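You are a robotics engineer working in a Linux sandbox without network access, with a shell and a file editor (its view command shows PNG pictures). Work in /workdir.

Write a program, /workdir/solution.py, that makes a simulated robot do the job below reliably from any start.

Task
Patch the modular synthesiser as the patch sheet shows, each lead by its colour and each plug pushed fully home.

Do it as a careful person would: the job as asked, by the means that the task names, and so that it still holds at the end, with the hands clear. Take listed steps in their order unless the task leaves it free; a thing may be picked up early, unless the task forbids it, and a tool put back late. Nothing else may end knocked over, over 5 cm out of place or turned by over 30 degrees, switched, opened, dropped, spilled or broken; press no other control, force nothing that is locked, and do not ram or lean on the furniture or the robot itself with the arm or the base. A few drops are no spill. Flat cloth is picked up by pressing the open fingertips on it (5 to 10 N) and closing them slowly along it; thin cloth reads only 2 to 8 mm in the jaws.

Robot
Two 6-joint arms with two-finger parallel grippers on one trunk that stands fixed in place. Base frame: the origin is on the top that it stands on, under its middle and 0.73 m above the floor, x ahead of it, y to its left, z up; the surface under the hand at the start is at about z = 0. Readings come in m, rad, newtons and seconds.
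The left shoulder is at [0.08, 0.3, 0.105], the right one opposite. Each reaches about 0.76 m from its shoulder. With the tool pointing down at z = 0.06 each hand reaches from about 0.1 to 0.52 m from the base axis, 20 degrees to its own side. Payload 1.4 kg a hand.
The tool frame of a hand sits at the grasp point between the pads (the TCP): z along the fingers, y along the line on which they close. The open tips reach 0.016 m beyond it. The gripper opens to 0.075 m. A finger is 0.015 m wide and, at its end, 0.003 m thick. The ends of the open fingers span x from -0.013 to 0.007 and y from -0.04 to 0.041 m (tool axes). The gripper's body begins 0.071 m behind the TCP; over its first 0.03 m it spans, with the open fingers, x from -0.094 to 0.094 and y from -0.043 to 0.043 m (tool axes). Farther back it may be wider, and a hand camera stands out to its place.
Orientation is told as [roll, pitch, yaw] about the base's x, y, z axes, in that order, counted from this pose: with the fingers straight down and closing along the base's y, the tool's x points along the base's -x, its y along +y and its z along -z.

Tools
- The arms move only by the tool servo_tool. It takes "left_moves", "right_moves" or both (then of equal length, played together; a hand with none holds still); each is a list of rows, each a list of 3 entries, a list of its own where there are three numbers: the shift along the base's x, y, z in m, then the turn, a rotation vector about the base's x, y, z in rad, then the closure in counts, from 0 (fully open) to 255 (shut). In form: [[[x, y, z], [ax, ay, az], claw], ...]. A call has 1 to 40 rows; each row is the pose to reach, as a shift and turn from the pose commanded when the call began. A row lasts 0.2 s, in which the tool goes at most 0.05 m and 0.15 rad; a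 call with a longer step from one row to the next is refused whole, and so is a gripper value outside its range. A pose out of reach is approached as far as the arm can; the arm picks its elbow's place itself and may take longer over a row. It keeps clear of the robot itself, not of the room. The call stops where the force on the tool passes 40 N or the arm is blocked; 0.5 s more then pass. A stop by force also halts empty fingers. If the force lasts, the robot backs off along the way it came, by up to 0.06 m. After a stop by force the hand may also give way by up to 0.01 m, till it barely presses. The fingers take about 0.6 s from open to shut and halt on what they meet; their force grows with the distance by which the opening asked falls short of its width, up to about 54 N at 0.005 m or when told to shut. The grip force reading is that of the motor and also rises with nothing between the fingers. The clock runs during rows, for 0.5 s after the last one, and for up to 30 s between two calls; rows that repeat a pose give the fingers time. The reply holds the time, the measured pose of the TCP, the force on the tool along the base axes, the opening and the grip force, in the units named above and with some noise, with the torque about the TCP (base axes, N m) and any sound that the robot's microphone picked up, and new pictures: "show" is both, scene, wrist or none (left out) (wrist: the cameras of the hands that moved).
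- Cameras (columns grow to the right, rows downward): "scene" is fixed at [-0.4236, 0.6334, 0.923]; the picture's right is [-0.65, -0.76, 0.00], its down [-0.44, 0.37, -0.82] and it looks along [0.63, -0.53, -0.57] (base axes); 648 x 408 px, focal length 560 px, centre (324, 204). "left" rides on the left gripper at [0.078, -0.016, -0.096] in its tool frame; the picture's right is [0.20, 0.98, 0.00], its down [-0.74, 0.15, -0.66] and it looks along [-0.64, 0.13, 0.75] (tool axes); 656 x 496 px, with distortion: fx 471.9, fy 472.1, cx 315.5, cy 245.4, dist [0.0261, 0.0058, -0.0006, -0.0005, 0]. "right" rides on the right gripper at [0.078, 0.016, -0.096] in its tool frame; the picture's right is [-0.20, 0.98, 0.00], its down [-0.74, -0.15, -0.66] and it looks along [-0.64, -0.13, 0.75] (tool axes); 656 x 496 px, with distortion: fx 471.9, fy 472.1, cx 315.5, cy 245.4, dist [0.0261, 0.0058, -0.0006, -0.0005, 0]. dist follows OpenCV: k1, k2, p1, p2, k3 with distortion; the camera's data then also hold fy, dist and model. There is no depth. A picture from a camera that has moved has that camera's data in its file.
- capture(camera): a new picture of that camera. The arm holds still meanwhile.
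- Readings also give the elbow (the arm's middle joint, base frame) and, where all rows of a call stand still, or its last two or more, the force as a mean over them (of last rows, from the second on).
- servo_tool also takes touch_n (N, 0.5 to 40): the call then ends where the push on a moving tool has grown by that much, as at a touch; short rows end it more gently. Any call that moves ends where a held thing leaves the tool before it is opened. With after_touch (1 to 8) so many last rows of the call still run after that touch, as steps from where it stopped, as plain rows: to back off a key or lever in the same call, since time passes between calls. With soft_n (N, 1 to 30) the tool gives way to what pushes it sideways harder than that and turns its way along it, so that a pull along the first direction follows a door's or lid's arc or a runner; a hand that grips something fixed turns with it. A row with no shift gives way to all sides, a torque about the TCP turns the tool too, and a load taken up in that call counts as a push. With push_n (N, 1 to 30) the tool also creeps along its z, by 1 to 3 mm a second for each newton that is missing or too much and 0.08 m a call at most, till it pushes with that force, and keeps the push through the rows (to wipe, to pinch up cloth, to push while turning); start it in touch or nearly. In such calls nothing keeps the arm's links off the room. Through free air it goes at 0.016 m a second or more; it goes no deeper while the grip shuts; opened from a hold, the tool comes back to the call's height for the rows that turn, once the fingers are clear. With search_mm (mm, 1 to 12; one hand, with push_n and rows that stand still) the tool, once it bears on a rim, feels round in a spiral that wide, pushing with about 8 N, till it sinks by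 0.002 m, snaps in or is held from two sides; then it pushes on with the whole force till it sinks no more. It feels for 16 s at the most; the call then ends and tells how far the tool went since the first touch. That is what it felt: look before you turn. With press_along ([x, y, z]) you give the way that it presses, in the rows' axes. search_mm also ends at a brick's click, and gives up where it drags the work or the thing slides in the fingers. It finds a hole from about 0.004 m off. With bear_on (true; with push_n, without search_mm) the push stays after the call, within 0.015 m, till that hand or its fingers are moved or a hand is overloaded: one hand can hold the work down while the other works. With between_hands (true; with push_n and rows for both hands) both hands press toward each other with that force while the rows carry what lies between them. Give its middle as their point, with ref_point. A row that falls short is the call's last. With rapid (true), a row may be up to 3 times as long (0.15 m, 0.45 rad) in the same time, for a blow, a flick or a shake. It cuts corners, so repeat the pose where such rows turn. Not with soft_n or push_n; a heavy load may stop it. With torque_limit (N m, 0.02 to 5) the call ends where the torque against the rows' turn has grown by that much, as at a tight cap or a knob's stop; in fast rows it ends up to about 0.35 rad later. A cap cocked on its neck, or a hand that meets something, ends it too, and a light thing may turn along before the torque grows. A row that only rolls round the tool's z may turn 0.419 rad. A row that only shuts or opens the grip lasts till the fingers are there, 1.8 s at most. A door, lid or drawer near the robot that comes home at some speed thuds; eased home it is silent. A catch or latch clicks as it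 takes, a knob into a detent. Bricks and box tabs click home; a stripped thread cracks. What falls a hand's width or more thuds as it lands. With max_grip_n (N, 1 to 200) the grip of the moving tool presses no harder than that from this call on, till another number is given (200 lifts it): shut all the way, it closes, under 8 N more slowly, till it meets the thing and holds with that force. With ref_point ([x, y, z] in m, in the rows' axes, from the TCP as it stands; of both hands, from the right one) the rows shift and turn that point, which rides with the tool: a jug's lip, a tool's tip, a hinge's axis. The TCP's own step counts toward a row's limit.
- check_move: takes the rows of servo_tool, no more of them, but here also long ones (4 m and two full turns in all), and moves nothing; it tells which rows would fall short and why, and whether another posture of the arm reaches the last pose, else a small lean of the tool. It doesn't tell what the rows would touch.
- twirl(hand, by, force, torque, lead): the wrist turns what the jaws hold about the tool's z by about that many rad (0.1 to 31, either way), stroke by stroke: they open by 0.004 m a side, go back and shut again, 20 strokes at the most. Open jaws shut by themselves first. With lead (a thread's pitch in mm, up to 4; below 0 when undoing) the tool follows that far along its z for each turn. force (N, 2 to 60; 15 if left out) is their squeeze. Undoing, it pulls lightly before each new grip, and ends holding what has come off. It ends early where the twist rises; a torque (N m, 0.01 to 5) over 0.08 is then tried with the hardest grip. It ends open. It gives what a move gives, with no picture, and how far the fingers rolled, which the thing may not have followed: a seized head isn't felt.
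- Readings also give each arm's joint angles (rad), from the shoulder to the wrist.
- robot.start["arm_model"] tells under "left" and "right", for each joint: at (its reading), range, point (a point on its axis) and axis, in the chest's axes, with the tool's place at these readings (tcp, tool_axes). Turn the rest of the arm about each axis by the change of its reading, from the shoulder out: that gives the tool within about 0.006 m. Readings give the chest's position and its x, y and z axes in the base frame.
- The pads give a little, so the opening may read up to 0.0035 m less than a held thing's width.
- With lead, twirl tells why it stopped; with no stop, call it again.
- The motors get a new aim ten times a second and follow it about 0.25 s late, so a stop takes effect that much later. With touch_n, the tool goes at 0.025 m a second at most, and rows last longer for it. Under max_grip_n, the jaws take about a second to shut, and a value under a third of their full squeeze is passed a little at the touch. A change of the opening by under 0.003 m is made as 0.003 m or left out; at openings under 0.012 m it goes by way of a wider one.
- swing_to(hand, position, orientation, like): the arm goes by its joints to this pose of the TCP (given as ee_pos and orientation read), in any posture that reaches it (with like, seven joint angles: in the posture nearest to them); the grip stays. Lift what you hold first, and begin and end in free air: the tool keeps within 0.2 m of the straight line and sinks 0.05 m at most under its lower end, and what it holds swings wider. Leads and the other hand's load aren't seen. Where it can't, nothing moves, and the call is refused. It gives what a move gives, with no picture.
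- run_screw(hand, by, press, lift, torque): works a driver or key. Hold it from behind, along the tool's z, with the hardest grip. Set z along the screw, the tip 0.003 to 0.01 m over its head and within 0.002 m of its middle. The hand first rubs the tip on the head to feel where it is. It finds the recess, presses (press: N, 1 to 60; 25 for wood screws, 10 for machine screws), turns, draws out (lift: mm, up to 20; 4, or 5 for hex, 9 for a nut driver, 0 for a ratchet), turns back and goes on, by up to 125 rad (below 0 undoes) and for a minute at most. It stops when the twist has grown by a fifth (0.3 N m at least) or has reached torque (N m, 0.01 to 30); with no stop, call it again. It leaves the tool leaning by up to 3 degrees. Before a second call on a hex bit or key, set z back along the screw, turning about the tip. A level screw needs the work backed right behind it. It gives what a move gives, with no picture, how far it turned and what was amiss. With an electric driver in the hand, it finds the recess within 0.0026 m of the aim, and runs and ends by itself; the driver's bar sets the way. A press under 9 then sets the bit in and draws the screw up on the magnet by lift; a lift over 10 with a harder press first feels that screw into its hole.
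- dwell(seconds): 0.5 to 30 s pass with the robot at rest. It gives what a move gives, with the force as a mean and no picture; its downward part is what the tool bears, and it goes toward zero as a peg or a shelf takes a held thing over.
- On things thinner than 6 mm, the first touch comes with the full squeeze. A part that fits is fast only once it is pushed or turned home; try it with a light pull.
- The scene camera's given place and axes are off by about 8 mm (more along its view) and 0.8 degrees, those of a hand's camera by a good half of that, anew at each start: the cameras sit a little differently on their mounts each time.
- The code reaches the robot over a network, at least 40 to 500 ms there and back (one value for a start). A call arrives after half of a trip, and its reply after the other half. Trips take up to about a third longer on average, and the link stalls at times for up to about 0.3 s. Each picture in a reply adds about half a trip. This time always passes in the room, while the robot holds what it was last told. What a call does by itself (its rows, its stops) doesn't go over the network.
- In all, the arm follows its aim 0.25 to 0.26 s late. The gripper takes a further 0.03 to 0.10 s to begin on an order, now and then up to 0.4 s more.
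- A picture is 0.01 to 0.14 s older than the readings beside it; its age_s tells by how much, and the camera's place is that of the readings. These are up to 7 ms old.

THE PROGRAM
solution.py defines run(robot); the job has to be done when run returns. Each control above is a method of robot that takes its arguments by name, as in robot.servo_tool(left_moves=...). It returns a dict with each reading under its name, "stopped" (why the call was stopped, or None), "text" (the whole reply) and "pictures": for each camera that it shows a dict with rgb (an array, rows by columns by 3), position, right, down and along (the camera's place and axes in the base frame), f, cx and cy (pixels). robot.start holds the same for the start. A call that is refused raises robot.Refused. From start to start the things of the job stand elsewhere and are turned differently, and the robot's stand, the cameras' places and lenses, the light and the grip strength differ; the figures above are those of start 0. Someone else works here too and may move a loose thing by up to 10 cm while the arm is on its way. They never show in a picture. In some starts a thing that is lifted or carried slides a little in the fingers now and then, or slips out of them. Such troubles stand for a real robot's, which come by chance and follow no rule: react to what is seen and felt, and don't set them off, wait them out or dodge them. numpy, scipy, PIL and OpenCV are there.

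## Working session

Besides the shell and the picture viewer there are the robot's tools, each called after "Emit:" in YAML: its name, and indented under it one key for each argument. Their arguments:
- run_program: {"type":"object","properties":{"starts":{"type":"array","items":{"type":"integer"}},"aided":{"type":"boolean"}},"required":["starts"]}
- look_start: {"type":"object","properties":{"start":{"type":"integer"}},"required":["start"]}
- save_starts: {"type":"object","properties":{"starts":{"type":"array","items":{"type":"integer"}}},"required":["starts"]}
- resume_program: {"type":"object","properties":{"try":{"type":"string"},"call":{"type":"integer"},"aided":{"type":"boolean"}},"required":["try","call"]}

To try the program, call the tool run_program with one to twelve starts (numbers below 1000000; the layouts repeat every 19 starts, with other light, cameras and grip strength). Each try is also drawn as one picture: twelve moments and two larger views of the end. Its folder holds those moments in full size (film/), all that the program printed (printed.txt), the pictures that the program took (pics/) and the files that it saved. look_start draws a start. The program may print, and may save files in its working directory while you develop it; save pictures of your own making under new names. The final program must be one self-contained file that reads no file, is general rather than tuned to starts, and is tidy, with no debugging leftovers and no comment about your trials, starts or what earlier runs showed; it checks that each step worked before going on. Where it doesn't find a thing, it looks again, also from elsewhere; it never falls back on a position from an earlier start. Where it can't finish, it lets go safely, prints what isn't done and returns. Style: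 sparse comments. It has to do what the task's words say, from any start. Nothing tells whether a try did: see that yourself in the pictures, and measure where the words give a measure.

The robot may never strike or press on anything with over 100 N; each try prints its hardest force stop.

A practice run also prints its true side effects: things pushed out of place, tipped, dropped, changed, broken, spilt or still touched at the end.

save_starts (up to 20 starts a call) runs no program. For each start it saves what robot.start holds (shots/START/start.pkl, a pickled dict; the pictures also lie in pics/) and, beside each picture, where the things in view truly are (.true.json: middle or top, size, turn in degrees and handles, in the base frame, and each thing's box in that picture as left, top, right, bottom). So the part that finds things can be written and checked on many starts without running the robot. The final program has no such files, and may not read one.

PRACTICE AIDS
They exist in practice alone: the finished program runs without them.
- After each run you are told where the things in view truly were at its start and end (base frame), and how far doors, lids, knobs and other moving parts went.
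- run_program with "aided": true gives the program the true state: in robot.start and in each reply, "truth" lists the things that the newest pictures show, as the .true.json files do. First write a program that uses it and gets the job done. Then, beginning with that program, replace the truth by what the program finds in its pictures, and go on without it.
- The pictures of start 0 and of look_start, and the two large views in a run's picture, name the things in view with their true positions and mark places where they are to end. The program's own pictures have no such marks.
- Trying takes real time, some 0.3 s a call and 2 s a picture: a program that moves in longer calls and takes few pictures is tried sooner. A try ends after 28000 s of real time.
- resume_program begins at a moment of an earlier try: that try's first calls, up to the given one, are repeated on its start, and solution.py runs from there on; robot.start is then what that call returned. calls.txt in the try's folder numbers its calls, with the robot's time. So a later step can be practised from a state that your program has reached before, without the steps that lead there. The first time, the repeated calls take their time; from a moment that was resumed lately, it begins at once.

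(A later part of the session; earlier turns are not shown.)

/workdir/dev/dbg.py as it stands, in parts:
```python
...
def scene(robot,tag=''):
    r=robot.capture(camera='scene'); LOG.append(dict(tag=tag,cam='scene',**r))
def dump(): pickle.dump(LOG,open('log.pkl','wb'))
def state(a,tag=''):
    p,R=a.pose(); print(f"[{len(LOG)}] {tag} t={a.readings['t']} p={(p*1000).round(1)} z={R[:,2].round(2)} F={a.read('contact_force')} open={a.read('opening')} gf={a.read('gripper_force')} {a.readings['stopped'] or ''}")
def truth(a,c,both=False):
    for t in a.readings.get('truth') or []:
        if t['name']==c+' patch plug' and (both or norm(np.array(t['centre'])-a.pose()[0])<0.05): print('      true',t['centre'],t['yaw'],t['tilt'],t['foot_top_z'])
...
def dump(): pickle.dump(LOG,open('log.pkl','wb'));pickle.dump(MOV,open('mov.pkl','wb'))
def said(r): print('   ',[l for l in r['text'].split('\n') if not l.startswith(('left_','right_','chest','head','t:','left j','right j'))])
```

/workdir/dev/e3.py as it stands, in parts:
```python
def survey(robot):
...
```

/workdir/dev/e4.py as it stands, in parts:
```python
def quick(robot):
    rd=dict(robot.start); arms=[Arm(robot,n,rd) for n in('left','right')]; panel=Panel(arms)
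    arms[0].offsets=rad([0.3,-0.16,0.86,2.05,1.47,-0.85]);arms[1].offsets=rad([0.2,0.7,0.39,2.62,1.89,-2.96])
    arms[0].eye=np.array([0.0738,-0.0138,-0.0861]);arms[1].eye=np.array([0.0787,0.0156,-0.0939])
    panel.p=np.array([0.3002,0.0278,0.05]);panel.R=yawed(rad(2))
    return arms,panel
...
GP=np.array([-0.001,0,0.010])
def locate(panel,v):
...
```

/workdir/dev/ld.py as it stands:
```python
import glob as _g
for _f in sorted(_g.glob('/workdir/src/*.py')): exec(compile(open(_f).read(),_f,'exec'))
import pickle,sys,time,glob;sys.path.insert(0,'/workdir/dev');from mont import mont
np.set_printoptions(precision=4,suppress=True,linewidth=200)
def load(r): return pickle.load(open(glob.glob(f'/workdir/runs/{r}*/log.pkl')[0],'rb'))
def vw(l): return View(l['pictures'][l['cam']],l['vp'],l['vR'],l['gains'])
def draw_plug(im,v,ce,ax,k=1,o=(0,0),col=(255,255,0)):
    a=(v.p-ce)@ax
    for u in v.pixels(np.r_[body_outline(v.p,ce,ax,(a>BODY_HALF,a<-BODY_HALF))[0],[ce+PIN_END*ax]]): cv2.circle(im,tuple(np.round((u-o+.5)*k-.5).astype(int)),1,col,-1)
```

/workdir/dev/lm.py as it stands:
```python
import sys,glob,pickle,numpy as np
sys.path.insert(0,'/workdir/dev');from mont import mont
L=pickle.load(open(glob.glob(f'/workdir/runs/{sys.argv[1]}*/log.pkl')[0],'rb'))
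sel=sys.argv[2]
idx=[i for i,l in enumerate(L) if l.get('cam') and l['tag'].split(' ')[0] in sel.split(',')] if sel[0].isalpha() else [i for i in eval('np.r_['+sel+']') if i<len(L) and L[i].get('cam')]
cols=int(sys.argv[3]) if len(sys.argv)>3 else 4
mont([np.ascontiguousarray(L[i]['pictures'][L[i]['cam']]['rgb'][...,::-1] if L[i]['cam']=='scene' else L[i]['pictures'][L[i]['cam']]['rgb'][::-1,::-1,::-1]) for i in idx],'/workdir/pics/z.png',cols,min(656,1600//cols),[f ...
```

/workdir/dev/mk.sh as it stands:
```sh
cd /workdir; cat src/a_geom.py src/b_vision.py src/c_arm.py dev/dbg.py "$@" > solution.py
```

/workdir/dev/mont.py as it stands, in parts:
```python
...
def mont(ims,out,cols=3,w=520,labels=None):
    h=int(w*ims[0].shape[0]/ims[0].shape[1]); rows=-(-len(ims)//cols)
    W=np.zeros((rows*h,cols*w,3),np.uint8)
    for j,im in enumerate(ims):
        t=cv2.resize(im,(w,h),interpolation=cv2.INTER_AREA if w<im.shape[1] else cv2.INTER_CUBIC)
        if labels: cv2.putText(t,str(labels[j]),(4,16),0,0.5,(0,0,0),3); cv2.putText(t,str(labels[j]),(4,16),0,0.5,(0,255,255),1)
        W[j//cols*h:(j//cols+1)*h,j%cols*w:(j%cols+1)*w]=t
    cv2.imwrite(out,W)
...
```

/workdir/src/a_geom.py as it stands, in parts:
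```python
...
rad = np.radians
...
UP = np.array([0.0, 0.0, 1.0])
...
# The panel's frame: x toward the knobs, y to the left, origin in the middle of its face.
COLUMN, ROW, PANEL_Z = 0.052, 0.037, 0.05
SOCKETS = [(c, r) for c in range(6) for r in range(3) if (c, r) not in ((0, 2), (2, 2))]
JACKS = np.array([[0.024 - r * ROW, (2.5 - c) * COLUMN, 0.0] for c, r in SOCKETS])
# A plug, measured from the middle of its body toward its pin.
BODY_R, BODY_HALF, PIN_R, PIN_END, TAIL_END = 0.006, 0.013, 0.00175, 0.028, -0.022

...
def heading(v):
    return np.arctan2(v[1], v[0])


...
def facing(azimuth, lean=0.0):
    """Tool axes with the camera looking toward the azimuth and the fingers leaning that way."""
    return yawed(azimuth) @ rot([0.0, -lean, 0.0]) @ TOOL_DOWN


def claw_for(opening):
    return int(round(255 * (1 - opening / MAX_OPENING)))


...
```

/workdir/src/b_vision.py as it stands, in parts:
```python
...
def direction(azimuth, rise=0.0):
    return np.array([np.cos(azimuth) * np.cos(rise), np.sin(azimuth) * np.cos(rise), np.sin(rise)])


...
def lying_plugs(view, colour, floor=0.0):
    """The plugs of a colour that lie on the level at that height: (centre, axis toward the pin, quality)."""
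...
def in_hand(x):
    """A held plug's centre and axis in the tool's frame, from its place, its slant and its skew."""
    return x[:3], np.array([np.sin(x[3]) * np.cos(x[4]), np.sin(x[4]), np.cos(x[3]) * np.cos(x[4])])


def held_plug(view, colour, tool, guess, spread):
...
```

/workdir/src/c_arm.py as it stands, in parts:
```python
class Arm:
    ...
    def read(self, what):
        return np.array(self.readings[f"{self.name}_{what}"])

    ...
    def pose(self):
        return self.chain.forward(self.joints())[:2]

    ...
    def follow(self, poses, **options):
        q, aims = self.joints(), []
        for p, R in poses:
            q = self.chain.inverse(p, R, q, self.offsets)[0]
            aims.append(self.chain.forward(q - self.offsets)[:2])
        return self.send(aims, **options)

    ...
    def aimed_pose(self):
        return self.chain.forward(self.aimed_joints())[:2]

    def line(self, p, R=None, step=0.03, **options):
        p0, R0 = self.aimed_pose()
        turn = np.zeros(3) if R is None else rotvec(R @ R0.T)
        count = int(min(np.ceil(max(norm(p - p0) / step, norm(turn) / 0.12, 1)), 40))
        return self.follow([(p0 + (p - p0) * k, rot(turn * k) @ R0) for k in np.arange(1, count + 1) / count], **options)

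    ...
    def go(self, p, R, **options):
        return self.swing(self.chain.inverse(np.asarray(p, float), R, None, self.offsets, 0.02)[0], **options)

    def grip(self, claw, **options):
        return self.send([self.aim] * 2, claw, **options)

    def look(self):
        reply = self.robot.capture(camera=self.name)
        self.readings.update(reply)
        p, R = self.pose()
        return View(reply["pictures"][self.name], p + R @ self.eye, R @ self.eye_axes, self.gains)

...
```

View /workdir/pics/z.png

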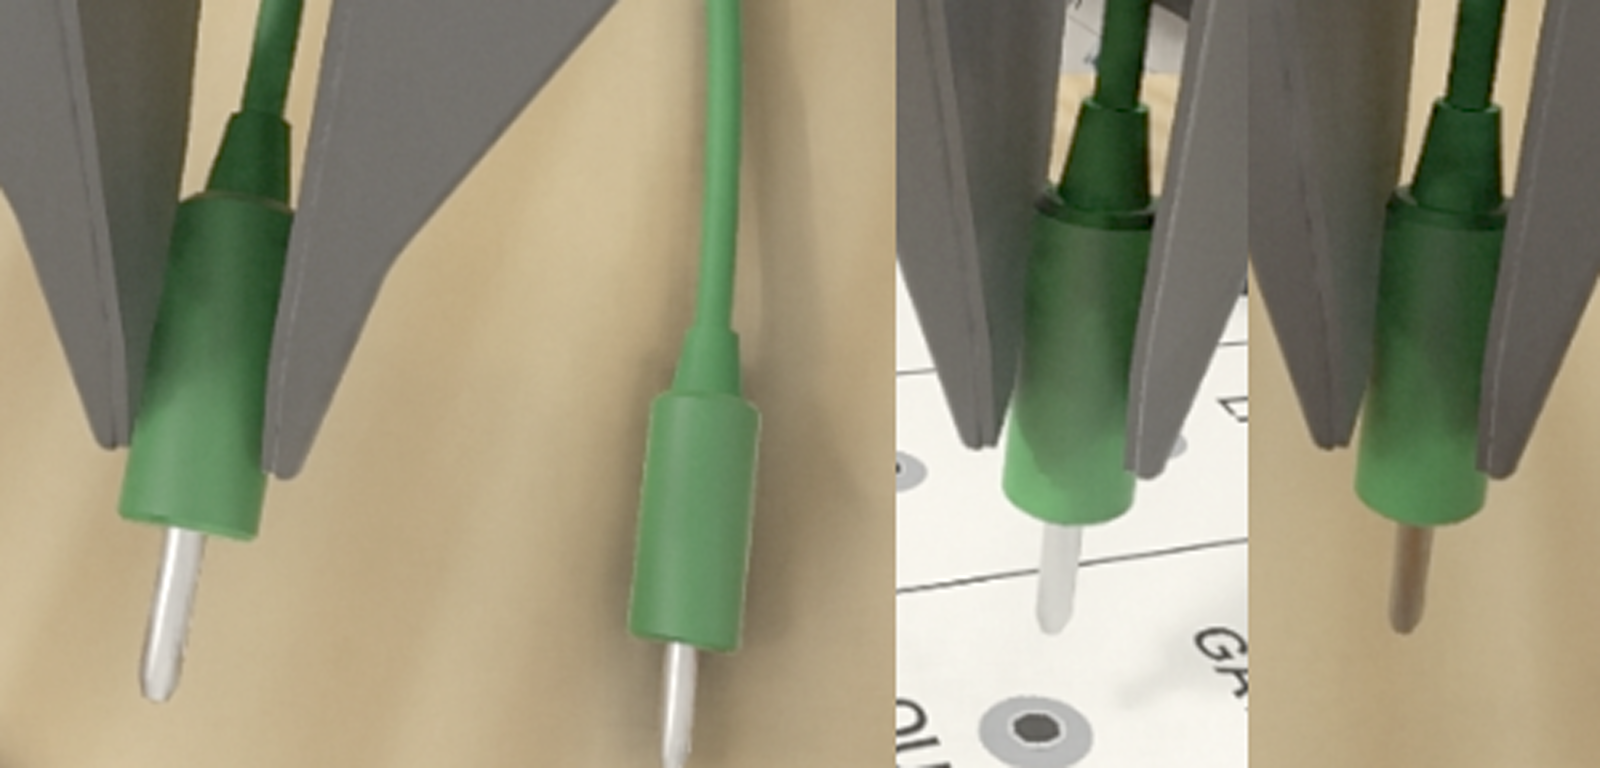

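```bash
cd /workdir; sed -i 's/COLUMN, ROW, PANEL_Z = 0.052, 0.037, 0.05$/COLUMN, ROW, PANEL_Z = 0.052, 0.037, 0.052/; s/0.00175, 0.028, -0.022/0.00175, 0.027, -0.023/' src/a_geom.py
cat > dev/e7.py <<'EOF'
def run(robot):
  try:
    (a,b),panel=quick(robot)
    def pick(c,ax,lean):
        R=facing(heading(ax),rad(lean));c=c-0.003*ax
        a.go(c-R@GP+0.06*UP,R,claw=claw_for(0.026));a.look()
        a.line(c-R@GP+0.02*UP,R);a.look(); a.line(a.aimed_pose()[0]+c-a.pose()[1]@GP-a.pose()[0]-0.006*UP,step=0.005)
        a.grip(255,max_grip_n=30); state(a,'grip')
        a.line(a.pose()[0]+0.07*UP);a.look();truth(a,'green')
    def wipe(l0,l1):
        n=panel.R[:,1];W=panel.p+panel.R@[-0.04,0.169,0.0];az=heading(-n)
        def at(d,lean,z=0.0):
            R=facing(az,rad(lean));return W+n*d+z*UP-R@GP,R
        a.go(*at(0.05,l0,0.03));a.line(*at(0.04,l0),max_grip_n=3);state(a,'pre');a.look();truth(a,'green')
        for d,lean in((-0.008,l0+10),(-0.012,l1)):
            a.line(*at(d,lean),step=0.005);state(a,'push');a.look();truth(a,'green')
        a.line(*at(0.03,l1,0.01));a.grip(255,max_grip_n=200);a.line(*at(0.03,25,0.07));state(a,'back')
        x,g=held_plug(a.look(),'green',a.pose(),np.array([0,0,0.014,rad(20),0]),np.array([0.004,0.0005,0.004,0.2,0.01]));print(x,g.sum(1));truth(a,'green')
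        return x
    def insert(x,sock,az):
        ce,axt=in_hand(x);tip=ce+PIN_END*axt
        J=panel.p+panel.R@JACKS[SOCKETS.index(sock)];R=facing(rad(az),x[3])
        a.line(J+0.045*UP-R@tip,R)
        for h in(0.015,0.005,-0.016):
            t,Q=locate(panel,a.look());p,Ra=a.pose();T=t+Q@(p+Ra@tip);print('tip-J',(T-J)*1000);truth(a,'green')
            a.line(a.aimed_pose()[0]+J+h*UP-T,step=0.006)
        state(a,'down');truth(a,'green');p,R=a.aimed_pose()
        a.follow([(p+direction(k*np.pi/3)*(0.003+0.006*k/23),R) for k in range(24)]+[(p,R)]);state(a,'wiggle');a.look();truth(a,'green')
        for k in range(3):
            r=a.line(a.aimed_pose()[0]-0.018*UP,step=0.006);state(a,'press');said(r);truth(a,'green')
            if r.get('heard'): break
        a.line(a.pose()[0]);a.grip(claw_for(0.022));a.line(a.pose()[0]+0.07*UP);a.look();truth(a,'green',1)
    pick(np.array([0.4139,0.2851,0.006]),np.array([0.2455,-0.9694,0]),28)
    insert(wipe(-5,38),(2,1),-60)
    a.go((0.33,0.25,0.13),facing(rad(40),0),claw=0);v=a.look();truth(a,'green',1);scene(robot)
    P=lying_plugs(v,'green');print(P)
    pick(P[0][0],P[0][1],15)
    insert(wipe(-15,38),(5,1),-50)
    a.go((0.24,0.05,0.17),facing(rad(-20),rad(10)),claw=0);a.look();a.go((0.24,0.3,0.15),facing(0));scene(robot)
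  finally: dump()
EOF
sh dev/mk.sh dev/e4.py dev/e7.py
```

```text
(no output)
```

Emit:
run_program:
  starts: [9]
  aided: true

```text
start 9: the program crashed; ended at 25 s after 20 calls; force stops 0; side effects: synth green lead a is still touched; picture: runs/011_start9/film.png
truly, at the start (base frame, m): red patch lead middle [0.552, 0.393, 0.003]; red patch plug middle [0.518, 0.302, 0.006], turned 159.0 degrees; red patch plug middle [0.557, 0.287, 0.006], turned 159.0 degrees; yellow patch lead middle [0.597, -0.347, 0.003]; yellow patch plug middle [0.603, -0.245, 0.006], turned 165.0 degrees; yellow patch plug middle [0.644, -0.256, 0.006], turned 165.0 degrees; blue patch lead middle [0.524, -0.392, 0.003]; blue patch plug middle [0.502, -0.292, 0.006], turned -179.0 degrees; blue patch plug middle [0.544, -0.292, 0.006], turned -179.0 degrees; green patch lead middle [0.424, 0.384, 0.003]; green patch plug middle [0.429, 0.282, 0.006], turned -166.0 degrees; green patch plug middle [0.469, 0.292, 0.006], turned -166.0 degrees; orange patch lead middle [0.418, -0.353, 0.003]; orange patch plug middle [0.426, -0.251, 0.006], turned 164.0 degrees; orange patch plug middle [0.466, -0.262, 0.006], turned 164.0 degrees; purple patch lead middle [0.6, 0.46, 0.003]
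truly, at the end (base frame, m): red patch lead middle [0.552, 0.393, 0.003]; red patch plug middle [0.557, 0.287, 0.006], turned 159.0 degrees; yellow patch lead middle [0.597, -0.347, 0.003]; yellow patch plug middle [0.603, -0.245, 0.006], turned 165.0 degrees; yellow patch plug middle [0.644, -0.256, 0.006], turned 165.0 degrees; blue patch lead middle [0.524, -0.392, 0.003]; blue patch plug middle [0.502, -0.292, 0.006], turned -179.0 degrees; blue patch plug middle [0.544, -0.292, 0.006], turned -179.0 degrees; green patch lead middle [0.3, 0.318, 0.04]; green patch plug middle [0.263, 0.221, 0.112], turned -178.0 degrees; orange patch lead middle [0.418, -0.353, 0.003]; orange patch plug middle [0.426, -0.251, 0.006], turned 164.0 degrees; orange patch plug middle [0.466, -0.262, 0.006], turned 164.0 degrees; purple patch plug middle [0.578, 0.36, 0.006], turned 179.0 degrees; purple patch plug middle [0.62, 0.36, 0.006], turned 179.0 degrees; modular synthesiser middle [0.312, 0.029, 0.037], turned -88.0 degrees
[2] grip t=9.1 p=[411.3 292.4  15.7] z=[ 0.12 -0.46 -0.88] F=[-0.7  0.9  6.5] open=0.0106 gf=27.8 
      true [0.422, 0.28, 0.069] -165.0 90 [0.063, 0.076]
[3] pre t=13.9 p=[254.3 234.4  62.3] z=[ 0.    0.08 -1.  ] F=[1.1 0.4 2.8] open=0.0106 gf=26.9 
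      true [0.267, 0.23, 0.048] 179.0 58 [0.029, 0.067]
[4] push t=17.2 p=[251.1 219.3  59.4] z=[ 0.    0.04 -1.  ] F=[-3.3  9.4 -4. ] open=0.0106 gf=27.5 
      true [0.263, 0.217, 0.046] -180.0 59 [0.027, 0.064]
[5] push t=19.4 p=[249.6 228.6  45.2] z=[ 0.03 -0.44 -0.9 ] F=[2.1 6.9 2.4] open=0.0106 gf=26.8 
      true [0.261, 0.22, 0.034] -175.0 88 [0.026, 0.041]
[6] back t=23.7 p=[252.4 231.  123. ] z=[ 0.01 -0.43 -0.9 ] F=[-0.1  1.  -2.1] open=0.0103 gf=47.6 
[ 0.004   0.0013  0.0075 -0.2499 -0.002 ] [2 9 7 1]
      true [0.263, 0.221, 0.112] -178.0 87 [0.104, 0.12]
Traceback (most recent call last):
  File "solution.py", line 607, in run
    insert(wipe(-5,38),(2,1),-60)
    ~~~~~~^^^^^^^^^^^^^^^^^^^^^^^
  File "solution.py", line 596, in insert
    a.line(J+0.045*UP-R@tip,R)
    ~~~~~~^^^^^^^^^^^^^^^^^^^^
  File "solution.py", line 439, in line
    return self.follow([(p0 + (p - p0) * k, rot(turn * k) @ R0) for k in np.arange(1, count + 1) / count], **options)
           ~~~~~~~~~~~^^^^^^^^^^^^^^^^^^^^^^^^^^^^^^^^^^^^^^^^^^^^^^^^^^^^^^^^^^^^^^^^^^^^^^^^^^^^^^^^^^^^^^^^^^^^^^^
  File "solution.py", line 427, in follow
    return self.send(aims, **options)
           ~~~~~~~~~^^^^^^^^^^^^^^^^^
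  File "solution.py", line 542, in send
    a0=self.aim;r=_send(self,aims,claw,**o)
                  ~~~~~^^^^^^^^^^^^^^^^^^^^
  File "solution.py", line 417, in send
    reply = self.robot.servo_tool(**{f"{self.name}_moves": moves}, **options)
Refused: row 7 steps farther than a row can; nothing moved
```

```bash
cd /workdir; sed -n '/^def run/,$p' runs/007_start9/solution.py | cut -c1-220; cut -c1-170 runs/007_start9/printed.txt
```

```text
def run(robot):
  import os
  print(os.path.exists('/workdir/shots/9/start.pkl'))
  try:
    (a,b),panel=quick(robot)
    c=np.array([0.4139,0.2851,0.006]);ax=np.array([0.2455,-0.9694,0]);R=gripR(ax,rad(62));c=c-0.004*ax
    a.go(c-R@GP+0.05*UP,R,claw=claw_for(0.03))
    a.line(c-R@GP+0.015*UP,R); a.line(c-R@GP-0.006*UP,R,step=0.004,touch_n=6)
    a.grip(255,max_grip_n=3); state(a,'grip'); a.grip(255); state(a,'grip')
    a.line(a.pose()[0]+0.06*UP)
    R=facing(rad(70),rad(10)); a.go((0.31,0.25,0.055),R); state(a,'wall'); a.look(); truth(a,'green')
    p0=a.pose()[0]
    for d in(0.035,0.01,0.01,0.01,0.01):
        a.line(a.pose()[0]-d*direction(rad(70)),step=0.004); state(a,'wall'); a.look(); truth(a,'green')
    a.line(np.array([0.31,0.26,0.06]),R); state(a,'back'); a.look(); truth(a,'green')
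    for n in(200,20,5,2,1,200):
        a.grip(255,max_grip_n=n); a.grip(255); state(a,f'grip {n}')
    a.look(); truth(a,'green')
  finally: dump()
True
[0] grip t=10.2 p=[412.7 291.8  16.6] z=[ 0.13 -0.47 -0.87] F=[-1.9  0.5  5.5] open=0.0114 gf=7.1 
[0] grip t=11.4 p=[412.6 291.8  16.7] z=[ 0.13 -0.47 -0.87] F=[-2.6  0.1  4.7] open=0.0114 gf=6.9 
[0] wall t=15.3 p=[311.9 251.6  58.8] z=[ 0.06  0.16 -0.98] F=[3.7 0.  0.4] open=0.0118 gf=5.5 
      true [0.324, 0.25, 0.045] 160.0 53 [0.025, 0.065]
[1] wall t=18.3 p=[301.2 218.4  59.2] z=[ 0.07  0.16 -0.98] F=[ 3.  -0.1 -0.2] open=0.0118 gf=5.5 
      true [0.314, 0.217, 0.046] 160.0 53 [0.026, 0.065]
[2] wall t=20.2 p=[299.  215.9  59. ] z=[ 0.08  0.19 -0.98] F=[1.9 2.1 0.1] open=0.0118 gf=4.9 
      true [0.312, 0.217, 0.046] 160.0 51 [0.025, 0.066]
[3] wall t=22.1 p=[296.5 213.4  58.9] z=[ 0.08  0.22 -0.97] F=[3.5 3.5 0.9] open=0.0118 gf=6.1 
      true [0.31, 0.216, 0.045] 160.0 48 [0.024, 0.067]
[4] wall t=23.8 p=[291.  205.1  58.6] z=[ 0.08  0.23 -0.97] F=[2.2 4.4 1.4] open=0.0118 gf=5.7 
      true [0.305, 0.21, 0.044] 163.0 29 [0.019, 0.068]
[5] wall t=25.6 p=[290.9 203.8  58.8] z=[ 0.09  0.26 -0.96] F=[1.6 7.1 0.5] open=0.0118 gf=5.9 
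      true [0.305, 0.21, 0.044] 164.0 27 [0.019, 0.069]
[6] back t=27.2 p=[302.1 239.8  60.6] z=[ 0.03  0.08 -1.  ] F=[-4.3  0.2 -1.7] open=0.0114 gf=5.4 
      true [0.314, 0.239, 0.045] 169.0 41 [0.022, 0.069]
[7] grip 200 t=30.0 p=[302.8 240.   60.7] z=[ 0.03  0.08 -1.  ] F=[-2.2 -0.4 -0.8] open=0.0106 gf=52.5 
[7] grip 20 t=32.5 p=[303.6 239.6  61. ] z=[ 0.04  0.08 -1.  ] F=[ 0.4 -0.5  0.3] open=0.011 gf=22.4 
[7] grip 5 t=34.9 p=[303.6 239.2  61.1] z=[ 0.04  0.07 -1.  ] F=[-1.2 -0.2 -0.8] open=0.0114 gf=7.6 
[7] grip 2 t=37.2 p=[303.8 238.7  60.8] z=[ 0.04  0.07 -1.  ] F=[-2.9  0.6 -1.4] open=0.0118 gf=5.4 
[7] grip 1 t=40.7 p=[304.2 238.7  61.1] z=[ 0.03  0.07 -1.  ] F=[-2.7  0.8 -0.9] open=0.0118 gf=5.3 
[7] grip 200 t=43.1 p=[303.9 238.9  61.3] z=[ 0.03  0.07 -1.  ] F=[-2.4 -0.1 -0.6] open=0.0106 gf=51.9 
      true [0.317, 0.238, 0.046] 169.0 41 [0.022, 0.069]
```

```bash
cd /workdir; sed -i 's/a.line(\*at(0.04,l0),max_grip_n=3);/a.line(*at(0.04,l0));a.grip(255,max_grip_n=2);/' dev/e7.py; sh dev/mk.sh dev/e4.py dev/e7.py
```

```text
(no output)
```

Emit:
run_program:
  starts: [9]
  aided: true

```text
start 9: the program ran to its end; ended at 110 s after 79 calls; force stops 0; side effects: none; picture: runs/012_start9/film.png
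truly, at the start (base frame, m): red patch lead middle [0.552, 0.393, 0.003]; red patch plug middle [0.518, 0.302, 0.006], turned 159.0 degrees; red patch plug middle [0.557, 0.287, 0.006], turned 159.0 degrees; yellow patch lead middle [0.597, -0.347, 0.003]; yellow patch plug middle [0.603, -0.245, 0.006], turned 165.0 degrees; yellow patch plug middle [0.644, -0.256, 0.006], turned 165.0 degrees; blue patch lead middle [0.524, -0.392, 0.003]; blue patch plug middle [0.502, -0.292, 0.006], turned -179.0 degrees; blue patch plug middle [0.544, -0.292, 0.006], turned -179.0 degrees; green patch lead middle [0.424, 0.384, 0.003]; green patch plug middle [0.429, 0.282, 0.006], turned -166.0 degrees; green patch plug middle [0.469, 0.292, 0.006], turned -166.0 degrees; orange patch lead middle [0.418, -0.353, 0.003]; orange patch plug middle [0.426, -0.251, 0.006], turned 164.0 degrees; orange patch plug middle [0.466, -0.262, 0.006], turned 164.0 degrees; purple patch lead middle [0.6, 0.46, 0.003]
truly, at the end (base frame, m): red patch plug middle [0.518, 0.302, 0.006], turned 159.0 degrees; red patch plug middle [0.557, 0.287, 0.006], turned 159.0 degrees; yellow patch lead middle [0.597, -0.347, 0.003]; yellow patch plug middle [0.603, -0.245, 0.006], turned 165.0 degrees; yellow patch plug middle [0.644, -0.256, 0.006], turned 165.0 degrees; blue patch lead middle [0.524, -0.392, 0.003]; blue patch plug middle [0.502, -0.292, 0.006], turned -179.0 degrees; blue patch plug middle [0.544, -0.292, 0.006], turned -179.0 degrees; green patch lead middle [0.221, 0.319, 0.005]; green patch plug middle [0.186, 0.216, 0.006], turned 172.0 degrees; green patch plug middle [0.259, 0.222, 0.014], turned -174.0 degrees; orange patch lead middle [0.418, -0.353, 0.003]; orange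 patch plug middle [0.426, -0.251, 0.006], turned 164.0 degrees; orange patch plug middle [0.466, -0.262, 0.006], turned 164.0 degrees; purple patch plug middle [0.62, 0.36, 0.006], turned 179.0 degrees; modular synthesiser middle [0.312, 0.028, 0.037], turned -87.0 degrees
6 15.8] open=0.0103 gf=47.4 
    []
      true [0.301, 0.042, 0.06] -151.0 76 [0.047, 0.072]
[11] press t=43.5 p=[286.8  49.   69.1] z=[ 0.15 -0.22 -0.96] F=[-4.   3.3 22.9] open=0.0103 gf=47.9 
    []
      true [0.301, 0.042, 0.059] -151.0 78 [0.047, 0.071]
[11] press t=44.9 p=[286.3  49.2  61.8] z=[ 0.15 -0.22 -0.96] F=[-4.8  5.5 28. ] open=0.0106 gf=48.1 
    []
      true [0.301, 0.042, 0.058] -150.0 88 [0.05, 0.066]
      true [0.299, 0.044, 0.058] -157.0 90 [0.05, 0.066]
      true [0.382, 0.245, 0.007] -64.0 86 [-0.003, 0.017]
      true [0.299, 0.045, 0.058] -157.0 90 [0.05, 0.067]
      true [0.382, 0.245, 0.007] -64.0 85 [-0.003, 0.017]
[(array([0.369 , 0.2468, 0.004 ]), array([ 0.9176,  0.3975, -0.0005]), np.float64(0.8125))]
[16] grip t=61.2 p=[366.7 241.6  22.4] z=[ 0.26  0.09 -0.96] F=[-2.6  0.6 10.3] open=0.0106 gf=28.2 
      true [0.382, 0.243, 0.07] -69.0 84 [0.059, 0.08]
[17] pre t=69.2 p=[253.8 232.8  59.7] z=[-0.01  0.25 -0.97] F=[-0.9  1.2 -0.6] open=0.011 gf=5.8 
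      true [0.266, 0.235, 0.041] -166.0 56 [0.021, 0.062]
[18] push t=72.4 p=[251.7 205.8  61.9] z=[-0.01  0.17 -0.99] F=[-1.2  7.1 -1. ] open=0.011 gf=4.9 
      true [0.263, 0.212, 0.041] -157.0 38 [0.017, 0.066]
[19] push t=75.7 p=[244.7 212.9  53.2] z=[ 0.   -0.52 -0.86] F=[ 1.1  0.  -0.3] open=0.0 gf=28.3 stopped in row 7 (left hand): the held thing left the tool; the commanded pose is now the measured one
      true [0.259, 0.222, 0.014] -174.0 90 [0.008, 0.02]
[20] back t=79.8 p=[253.8 225.1 126.5] z=[ 0.02 -0.45 -0.89] F=[-2.7  1.6 -3.3] open=0.0 gf=28.0 
[0.     0.     0.014  0.3491 0.    ] [0 0 0 0]
   rings 3 2 [-3.4  3.3 -0.1] [ 0.3 -0.2 -0.6]
tip-J [ 1.0657 -0.2794 51.0218]
   rings 5 4 [-1.9  1.5 -2.3] [ 0.4 -0.1 -0.2]
tip-J [-0.1056 -1.1877  2.1331]
   rings 7 4 [-1.9  1.6 -2.4] [ 0.4 -0.1 -0.2]
tip-J [-0.0484 -1.4154  5.2406]
[24] down t=89.8 p=[ 290.5 -100.7   77.3] z=[ 0.23 -0.27 -0.94] F=[ 3.3 -3.9  0.4] open=0.0 gf=28.0 
[24] wiggle t=95.7 p=[ 289.4 -102.8   78. ] z=[ 0.23 -0.27 -0.93] F=[ 1.8 -5.4  0.6] open=0.0 gf=28.6 
[25] press t=97.7 p=[ 288.  -100.7   70. ] z=[ 0.24 -0.27 -0.93] F=[ 2.2 -5.6  6.2] open=0.0 gf=28.0 
    []
[25] press t=99.3 p=[ 287.9 -100.7   69. ] z=[ 0.24 -0.29 -0.93] F=[ 1.1 -3.2 10.8] open=0.0 gf=28.0 
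    []
[25] press t=100.7 p=[ 287.7 -100.4   67.8] z=[ 0.25 -0.31 -0.92] F=[-1.5  0.4 16. ] open=0.0 gf=28.1 
    []
      true [0.186, 0.216, 0.006] 172.0 90 [0.0, 0.012]
      true [0.259, 0.222, 0.014] -174.0 90 [0.008, 0.02]
```

```bash
cd /workdir; head -14 runs/012_start9/printed.txt | cut -c1-170; python3 dev/lm.py 012 0,1,2,3,4,5,6,7,16,17,18,19 4
```

```text
[2] grip t=9.1 p=[411.3 292.4  15.7] z=[ 0.12 -0.46 -0.88] F=[-0.7  0.9  6.5] open=0.0106 gf=27.8 
      true [0.422, 0.28, 0.069] -165.0 90 [0.063, 0.076]
[3] pre t=15.1 p=[254.7 234.1  61.8] z=[ 0.    0.07 -1.  ] F=[0.7 1.2 1.2] open=0.0106 gf=27.6 
      true [0.267, 0.23, 0.048] 179.0 58 [0.029, 0.066]
[4] push t=18.4 p=[251.5 219.2  59.7] z=[ 0.    0.04 -1.  ] F=[-1.   9.7 -2.4] open=0.0106 gf=27.3 
      true [0.263, 0.217, 0.046] -180.0 59 [0.027, 0.064]
[5] push t=20.6 p=[249.5 228.4  45.8] z=[ 0.03 -0.44 -0.9 ] F=[1.4 7.9 1.2] open=0.0106 gf=27.0 
      true [0.261, 0.22, 0.034] -174.0 87 [0.027, 0.042]
[6] back t=24.8 p=[252.7 232.  125.1] z=[ 0.01 -0.43 -0.9 ] F=[-2.1  2.5 -3.2] open=0.0103 gf=47.4 
[0.0019 0.0012 0.0043 0.2072 0.0001] [5 5 7 0]
      true [0.264, 0.222, 0.114] -178.0 87 [0.106, 0.122]
   rings 11 11 [0.9 1.5 0.4] [ 0.2  0.2 -0.2]
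tip-J [ 0.2938  2.455  44.4585]
      true [0.3, 0.047, 0.113] -152.0 74 [0.1, 0.126]
```

View /workdir/pics/z.png

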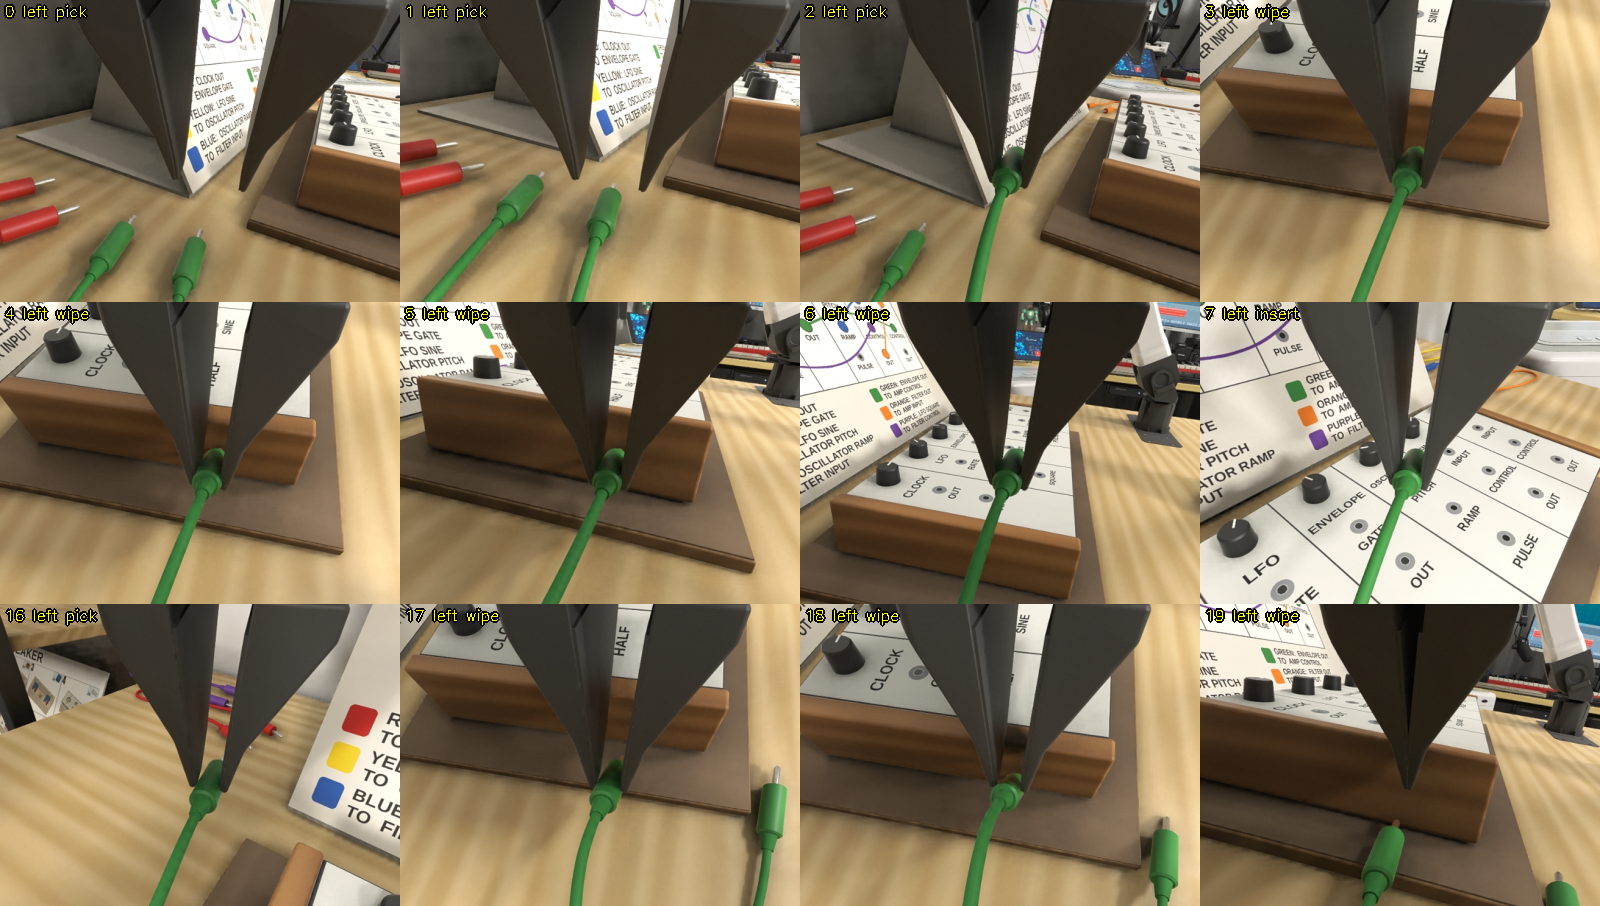

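```bash
cd /workdir; cat > dev/e8.py <<'EOF'
def run(robot):
  try:
    arms,panel=survey(robot)
    for a in arms:
        s=a.side
        for d,az,lean in(((0.0,0.1,0.19),-25,52),((0.03,0.03,0.18),-12,50)):
            r=a.go(panel.p+panel.R@(np.array(d)*[1,s,1]),panel.R@facing(rad(az*s),rad(lean)),claw=255);said(r);a.look('sheet')
        a.go((0.24,0.32*s,0.15),facing(0))
        a.go((0.3,0.32*s,0.16),facing(0,rad(10)));a.look('lead')
        a.go(panel.p+panel.R@[0.2,0.3*s,0.1],facing(0,rad(20)));a.look('lead')
    pickle.dump(dict(p=panel.p,R=panel.R,off=[a.offsets for a in arms],eye=[(a.eye,a.eye_axes) for a in arms]),open('cal.pkl','wb'))
  finally: dump()
EOF
sed -i '/^def gripR/,$d' dev/e3.py; sh dev/mk.sh dev/e3.py dev/e8.py
```

```text
(no output)
```

Emit:
run_program:
  starts: [2,8,13,1]
  aided: true

```text
start 2: the program crashed; ended at 3 s after 2 calls; force stops 0; side effects: none; picture: runs/013_start2/film.png
truly, at the start (base frame, m): red patch lead middle [0.421, 0.352, 0.003]; red patch plug middle [0.402, 0.251, 0.006], turned -179.0 degrees; red patch plug middle [0.444, 0.252, 0.006], turned -179.0 degrees; yellow patch lead middle [0.534, -0.461, 0.003]; yellow patch plug middle [0.496, -0.366, 0.006], turned -170.0 degrees; yellow patch plug middle [0.537, -0.359, 0.006], turned -170.0 degrees; blue patch lead middle [0.453, -0.415, 0.003]; blue patch plug middle [0.41, -0.322, 0.006], turned -167.0 degrees; blue patch plug middle [0.451, -0.312, 0.006], turned -167.0 degrees; green patch lead middle [0.329, 0.35, 0.003]; green patch plug middle [0.326, 0.247, 0.006], turned -170.0 degrees; green patch plug middle [0.367, 0.255, 0.006], turned -170.0 degrees; orange patch lead middle [0.353, -0.389, 0.003]; orange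 patch plug middle [0.332, -0.289, 0.006], turned 180.0 degrees; orange patch plug middle [0.374, -0.289, 0.006], turned -180.0 degrees; purple patch lead middle [0.558, 0.387, 0.003]
truly, at the end (base frame, m): red patch lead middle [0.421, 0.352, 0.003]; red patch plug middle [0.402, 0.251, 0.006], turned -179.0 degrees; red patch plug middle [0.444, 0.252, 0.006], turned -179.0 degrees; yellow patch lead middle [0.534, -0.461, 0.003]; yellow patch plug middle [0.496, -0.366, 0.006], turned -170.0 degrees; yellow patch plug middle [0.537, -0.359, 0.006], turned -170.0 degrees; blue patch lead middle [0.453, -0.415, 0.003]; blue patch plug middle [0.41, -0.322, 0.006], turned -167.0 degrees; blue patch plug middle [0.451, -0.312, 0.006], turned -167.0 degrees; green patch lead middle [0.329, 0.35, 0.003]; green patch plug middle [0.326, 0.247, 0.006], turned -170.0 degrees; green patch plug middle [0.367, 0.255, 0.006], turned -170.0 degrees; orange patch lead middle [0.353, -0.389, 0.003]; orange patch plug middle [0.332, -0.289, 0.006], turned 180.0 degrees; orange patch plug middle [0.374, -0.289, 0.006], turned -180.0 degrees; purple patch lead middle [0.558, 0.387, 0.003]
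Traceback (most recent call last):
  File "solution.py", line 561, in run
    arms,panel=survey(robot)
               ~~~~~~^^^^^^^
  File "solution.py", line 554, in survey
    a.go(c+np.array(d)*[1,s,1],facing(rad(az*s),rad(lean))); views.append(a.look()); m=panel.note(a,views[-1]); print(m and len(m[0]))
         ~^~~~~~~~~~~~~~~~~~~~
TypeError: unsupported operand type(s) for +: 'NoneType' and 'float'

start 8: the program crashed; ended at 3 s after 2 calls; force stops 0; side effects: none; picture: runs/013_start8/film.png
truly, at the start (base frame, m): red patch lead middle [0.584, 0.445, 0.005]; red patch plug middle [0.565, 0.344, 0.006], turned 179.0 degrees; red patch plug middle [0.608, 0.345, 0.006], turned -177.0 degrees; yellow patch lead middle [0.703, -0.379, 0.003]; yellow patch plug middle [0.665, -0.283, 0.006], turned -170.0 degrees; yellow patch plug middle [0.707, -0.276, 0.006], turned -170.0 degrees; blue patch lead middle [0.587, -0.363, 0.003]; blue patch plug middle [0.583, -0.261, 0.006], turned 171.0 degrees; blue patch plug middle [0.625, -0.267, 0.006], turned 171.0 degrees; green patch lead middle [0.548, 0.423, 0.003]; green patch plug middle [0.483, 0.343, 0.006], turned 153.0 degrees; green patch plug middle [0.521, 0.324, 0.006], turned 152.0 degrees; orange patch lead middle [0.473, -0.345, 0.003]; orange patch plug middle [0.489, -0.244, 0.006], turned 159.0 degrees; orange patch plug middle [0.528, -0.258, 0.006], turned 159.0 degrees; purple patch lead middle [0.66, 0.441, 0.003]
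truly, at the end (base frame, m): red patch plug middle [0.565, 0.344, 0.006], turned 179.0 degrees; red patch plug middle [0.608, 0.345, 0.006], turned -177.0 degrees; yellow patch lead middle [0.703, -0.379, 0.003]; yellow patch plug middle [0.665, -0.283, 0.006], turned -170.0 degrees; yellow patch plug middle [0.707, -0.276, 0.006], turned -170.0 degrees; blue patch lead middle [0.587, -0.363, 0.003]; blue patch plug middle [0.583, -0.261, 0.006], turned 171.0 degrees; blue patch plug middle [0.625, -0.267, 0.006], turned 171.0 degrees; green patch lead middle [0.548, 0.423, 0.003]; green patch plug middle [0.483, 0.343, 0.006], turned 153.0 degrees; green patch plug middle [0.521, 0.324, 0.006], turned 152.0 degrees; orange patch lead middle [0.473, -0.345, 0.003]; orange patch plug middle [0.489, -0.244, 0.006], turned 159.0 degrees; orange patch plug middle [0.528, -0.258, 0.006], turned 159.0 degrees; purple patch plug middle [0.652, 0.339, 0.006], turned -173.0 degrees; purple patch plug middle [0.693, 0.345, 0.006], turned -173.0 degrees
Traceback (most recent call last):
  File "solution.py", line 561, in run
    arms,panel=survey(robot)
               ~~~~~~^^^^^^^
  File "solution.py", line 554, in survey
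    a.go(c+np.array(d)*[1,s,1],facing(rad(az*s),rad(lean))); views.append(a.look()); m=panel.note(a,views[-1]); print(m and len(m[0]))
         ~^~~~~~~~~~~~~~~~~~~~
TypeError: unsupported operand type(s) for +: 'NoneType' and 'float'

start 13: the program crashed; ended at 2 s after 2 calls; force stops 0; side effects: none; picture: runs/013_start13/film.png
truly, at the start (base frame, m): red patch lead middle [0.481, 0.282, 0.003]; red patch plug middle [0.467, 0.181, 0.006], turned -176.0 degrees; red patch plug middle [0.509, 0.184, 0.006], turned -176.0 degrees; yellow patch lead middle [0.581, -0.475, 0.003]; blue patch lead middle [0.495, -0.448, 0.003]; blue patch plug middle [0.464, -0.35, 0.006], turned -174.0 degrees; green patch lead middle [0.403, 0.314, 0.003]; green patch plug middle [0.381, 0.214, 0.006], turned 179.0 degrees; green patch plug middle [0.423, 0.214, 0.006], turned 179.0 degrees; orange patch lead middle [0.383, -0.444, 0.003]; orange patch plug middle [0.371, -0.342, 0.006], turned 175.0 degrees; orange patch plug middle [0.413, -0.346, 0.006], turned 175.0 degrees; purple patch lead middle [0.595, 0.336, 0.003]; purple patch plug middle [0.539, 0.251, 0.006], turned 159.0 degrees; purple patch plug middle [0.578, 0.236, 0.006], turned 159.0 degrees; patch sheet middle [0.484, -0.082, 0.133], turned -87.0 degrees
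truly, at the end (base frame, m): red patch lead middle [0.481, 0.282, 0.003]; red patch plug middle [0.467, 0.181, 0.006], turned -176.0 degrees; red patch plug middle [0.509, 0.184, 0.006], turned -176.0 degrees; yellow patch lead middle [0.581, -0.475, 0.003]; blue patch lead middle [0.495, -0.448, 0.003]; blue patch plug middle [0.464, -0.35, 0.006], turned -174.0 degrees; green patch lead middle [0.403, 0.314, 0.003]; green patch plug middle [0.381, 0.214, 0.006], turned 179.0 degrees; green patch plug middle [0.423, 0.214, 0.006], turned 179.0 degrees; orange patch lead middle [0.383, -0.444, 0.003]; orange patch plug middle [0.371, -0.342, 0.006], turned 175.0 degrees; orange patch plug middle [0.413, -0.346, 0.006], turned 175.0 degrees; purple patch lead middle [0.595, 0.336, 0.003]; purple patch plug middle [0.539, 0.251, 0.006], turned 159.0 degrees; purple patch plug middle [0.578, 0.236, 0.006], turned 159.0 degrees; patch sheet middle [0.484, -0.082, 0.133], turned -87.0 degrees
Traceback (most recent call last):
  File "solution.py", line 561, in run
    arms,panel=survey(robot)
               ~~~~~~^^^^^^^
  File "solution.py", line 554, in survey
    a.go(c+np.array(d)*[1,s,1],facing(rad(az*s),rad(lean))); views.append(a.look()); m=panel.note(a,views[-1]); print(m and len(m[0]))
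         ~^~~~~~~~~~~~~~~~~~~~
TypeError: unsupported operand type(s) for +: 'NoneType' and 'float'

start 1: the program ran to its end; ended at 52 s after 36 calls; force stops 0; side effects: none; picture: runs/013_start1/film.png
truly, at the start (base frame, m): red patch lead middle [0.497, 0.434, 0.003]; red patch plug middle [0.48, 0.333, 0.006], turned -178.0 degrees; red patch plug middle [0.522, 0.334, 0.006], turned -178.0 degrees; yellow patch lead middle [0.597, -0.288, 0.003]; blue patch lead middle [0.523, -0.294, 0.003]; blue patch plug middle [0.479, -0.201, 0.006], turned -166.0 degrees; blue patch plug middle [0.52, -0.191, 0.006], turned -166.0 degrees; green patch lead middle [0.362, 0.477, 0.003]; green patch plug middle [0.377, 0.376, 0.006], turned -160.0 degrees; green patch plug middle [0.416, 0.39, 0.006], turned -160.0 degrees; orange patch lead middle [0.428, -0.337, 0.003]; orange patch plug middle [0.385, -0.244, 0.006], turned -167.0 degrees; orange patch plug middle [0.426, -0.235, 0.006], turned -167.0 degrees; purple patch lead middle [0.596, 0.453, 0.003]; purple patch plug middle [0.557, 0.359, 0.006], turned 169.0 degrees; purple patch plug middle [0.598, 0.351, 0.006], turned 169.0 degrees
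truly, at the end (base frame, m): red patch lead middle [0.497, 0.434, 0.003]; red patch plug middle [0.48, 0.333, 0.006], turned -178.0 degrees; red patch plug middle [0.522, 0.334, 0.006], turned -178.0 degrees; yellow patch lead middle [0.597, -0.288, 0.003]; yellow patch plug middle [0.566, -0.191, 0.006], turned -174.0 degrees; yellow patch plug middle [0.608, -0.187, 0.006], turned -174.0 degrees; blue patch lead middle [0.523, -0.294, 0.003]; blue patch plug middle [0.479, -0.201, 0.006], turned -166.0 degrees; blue patch plug middle [0.52, -0.191, 0.006], turned -166.0 degrees; green patch lead middle [0.362, 0.477, 0.003]; green patch plug middle [0.377, 0.376, 0.006], turned -160.0 degrees; green patch plug middle [0.416, 0.39, 0.006], turned -160.0 degrees; orange patch lead middle [0.428, -0.337, 0.003]; purple patch lead middle [0.596, 0.453, 0.003]; purple patch plug middle [0.557, 0.359, 0.006], turned 169.0 degrees; purple patch plug middle [0.598, 0.351, 0.006], turned 169.0 degrees
14
16
10
True [ 0.083  -0.0127 -0.0969]
14
16
11
True [ 0.0829  0.0139 -0.0975]
rms 1.52515383744747 [-1.2316 -0.3498  0.8776  4.8798  0.0429 -0.7242] [ 1.3992  0.0074  0.8929  0.7715 -0.2272  0.5151] [0.2284 0.1046 0.052 ]
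    []
    []
    []
    []
```

```bash
cd /workdir; cat > dev/t11.py <<'EOF'
exec(open('/workdir/dev/ld.py').read())
ims=[]
for s in(2,8,13,1):
    L=pickle.load(open(f'/workdir/runs/013_start{s}/log.pkl','rb'))
    ims+=[np.ascontiguousarray(L[i]['pictures'][L[i]['cam']]['rgb'][::-1,::-1,::-1]) for i in(8,13,11,15) if i<len(L)]
mont(ims,'/workdir/pics/z.png',4,400,['']*16)
EOF
python3 dev/t11.py
```

```text
(no output)
```

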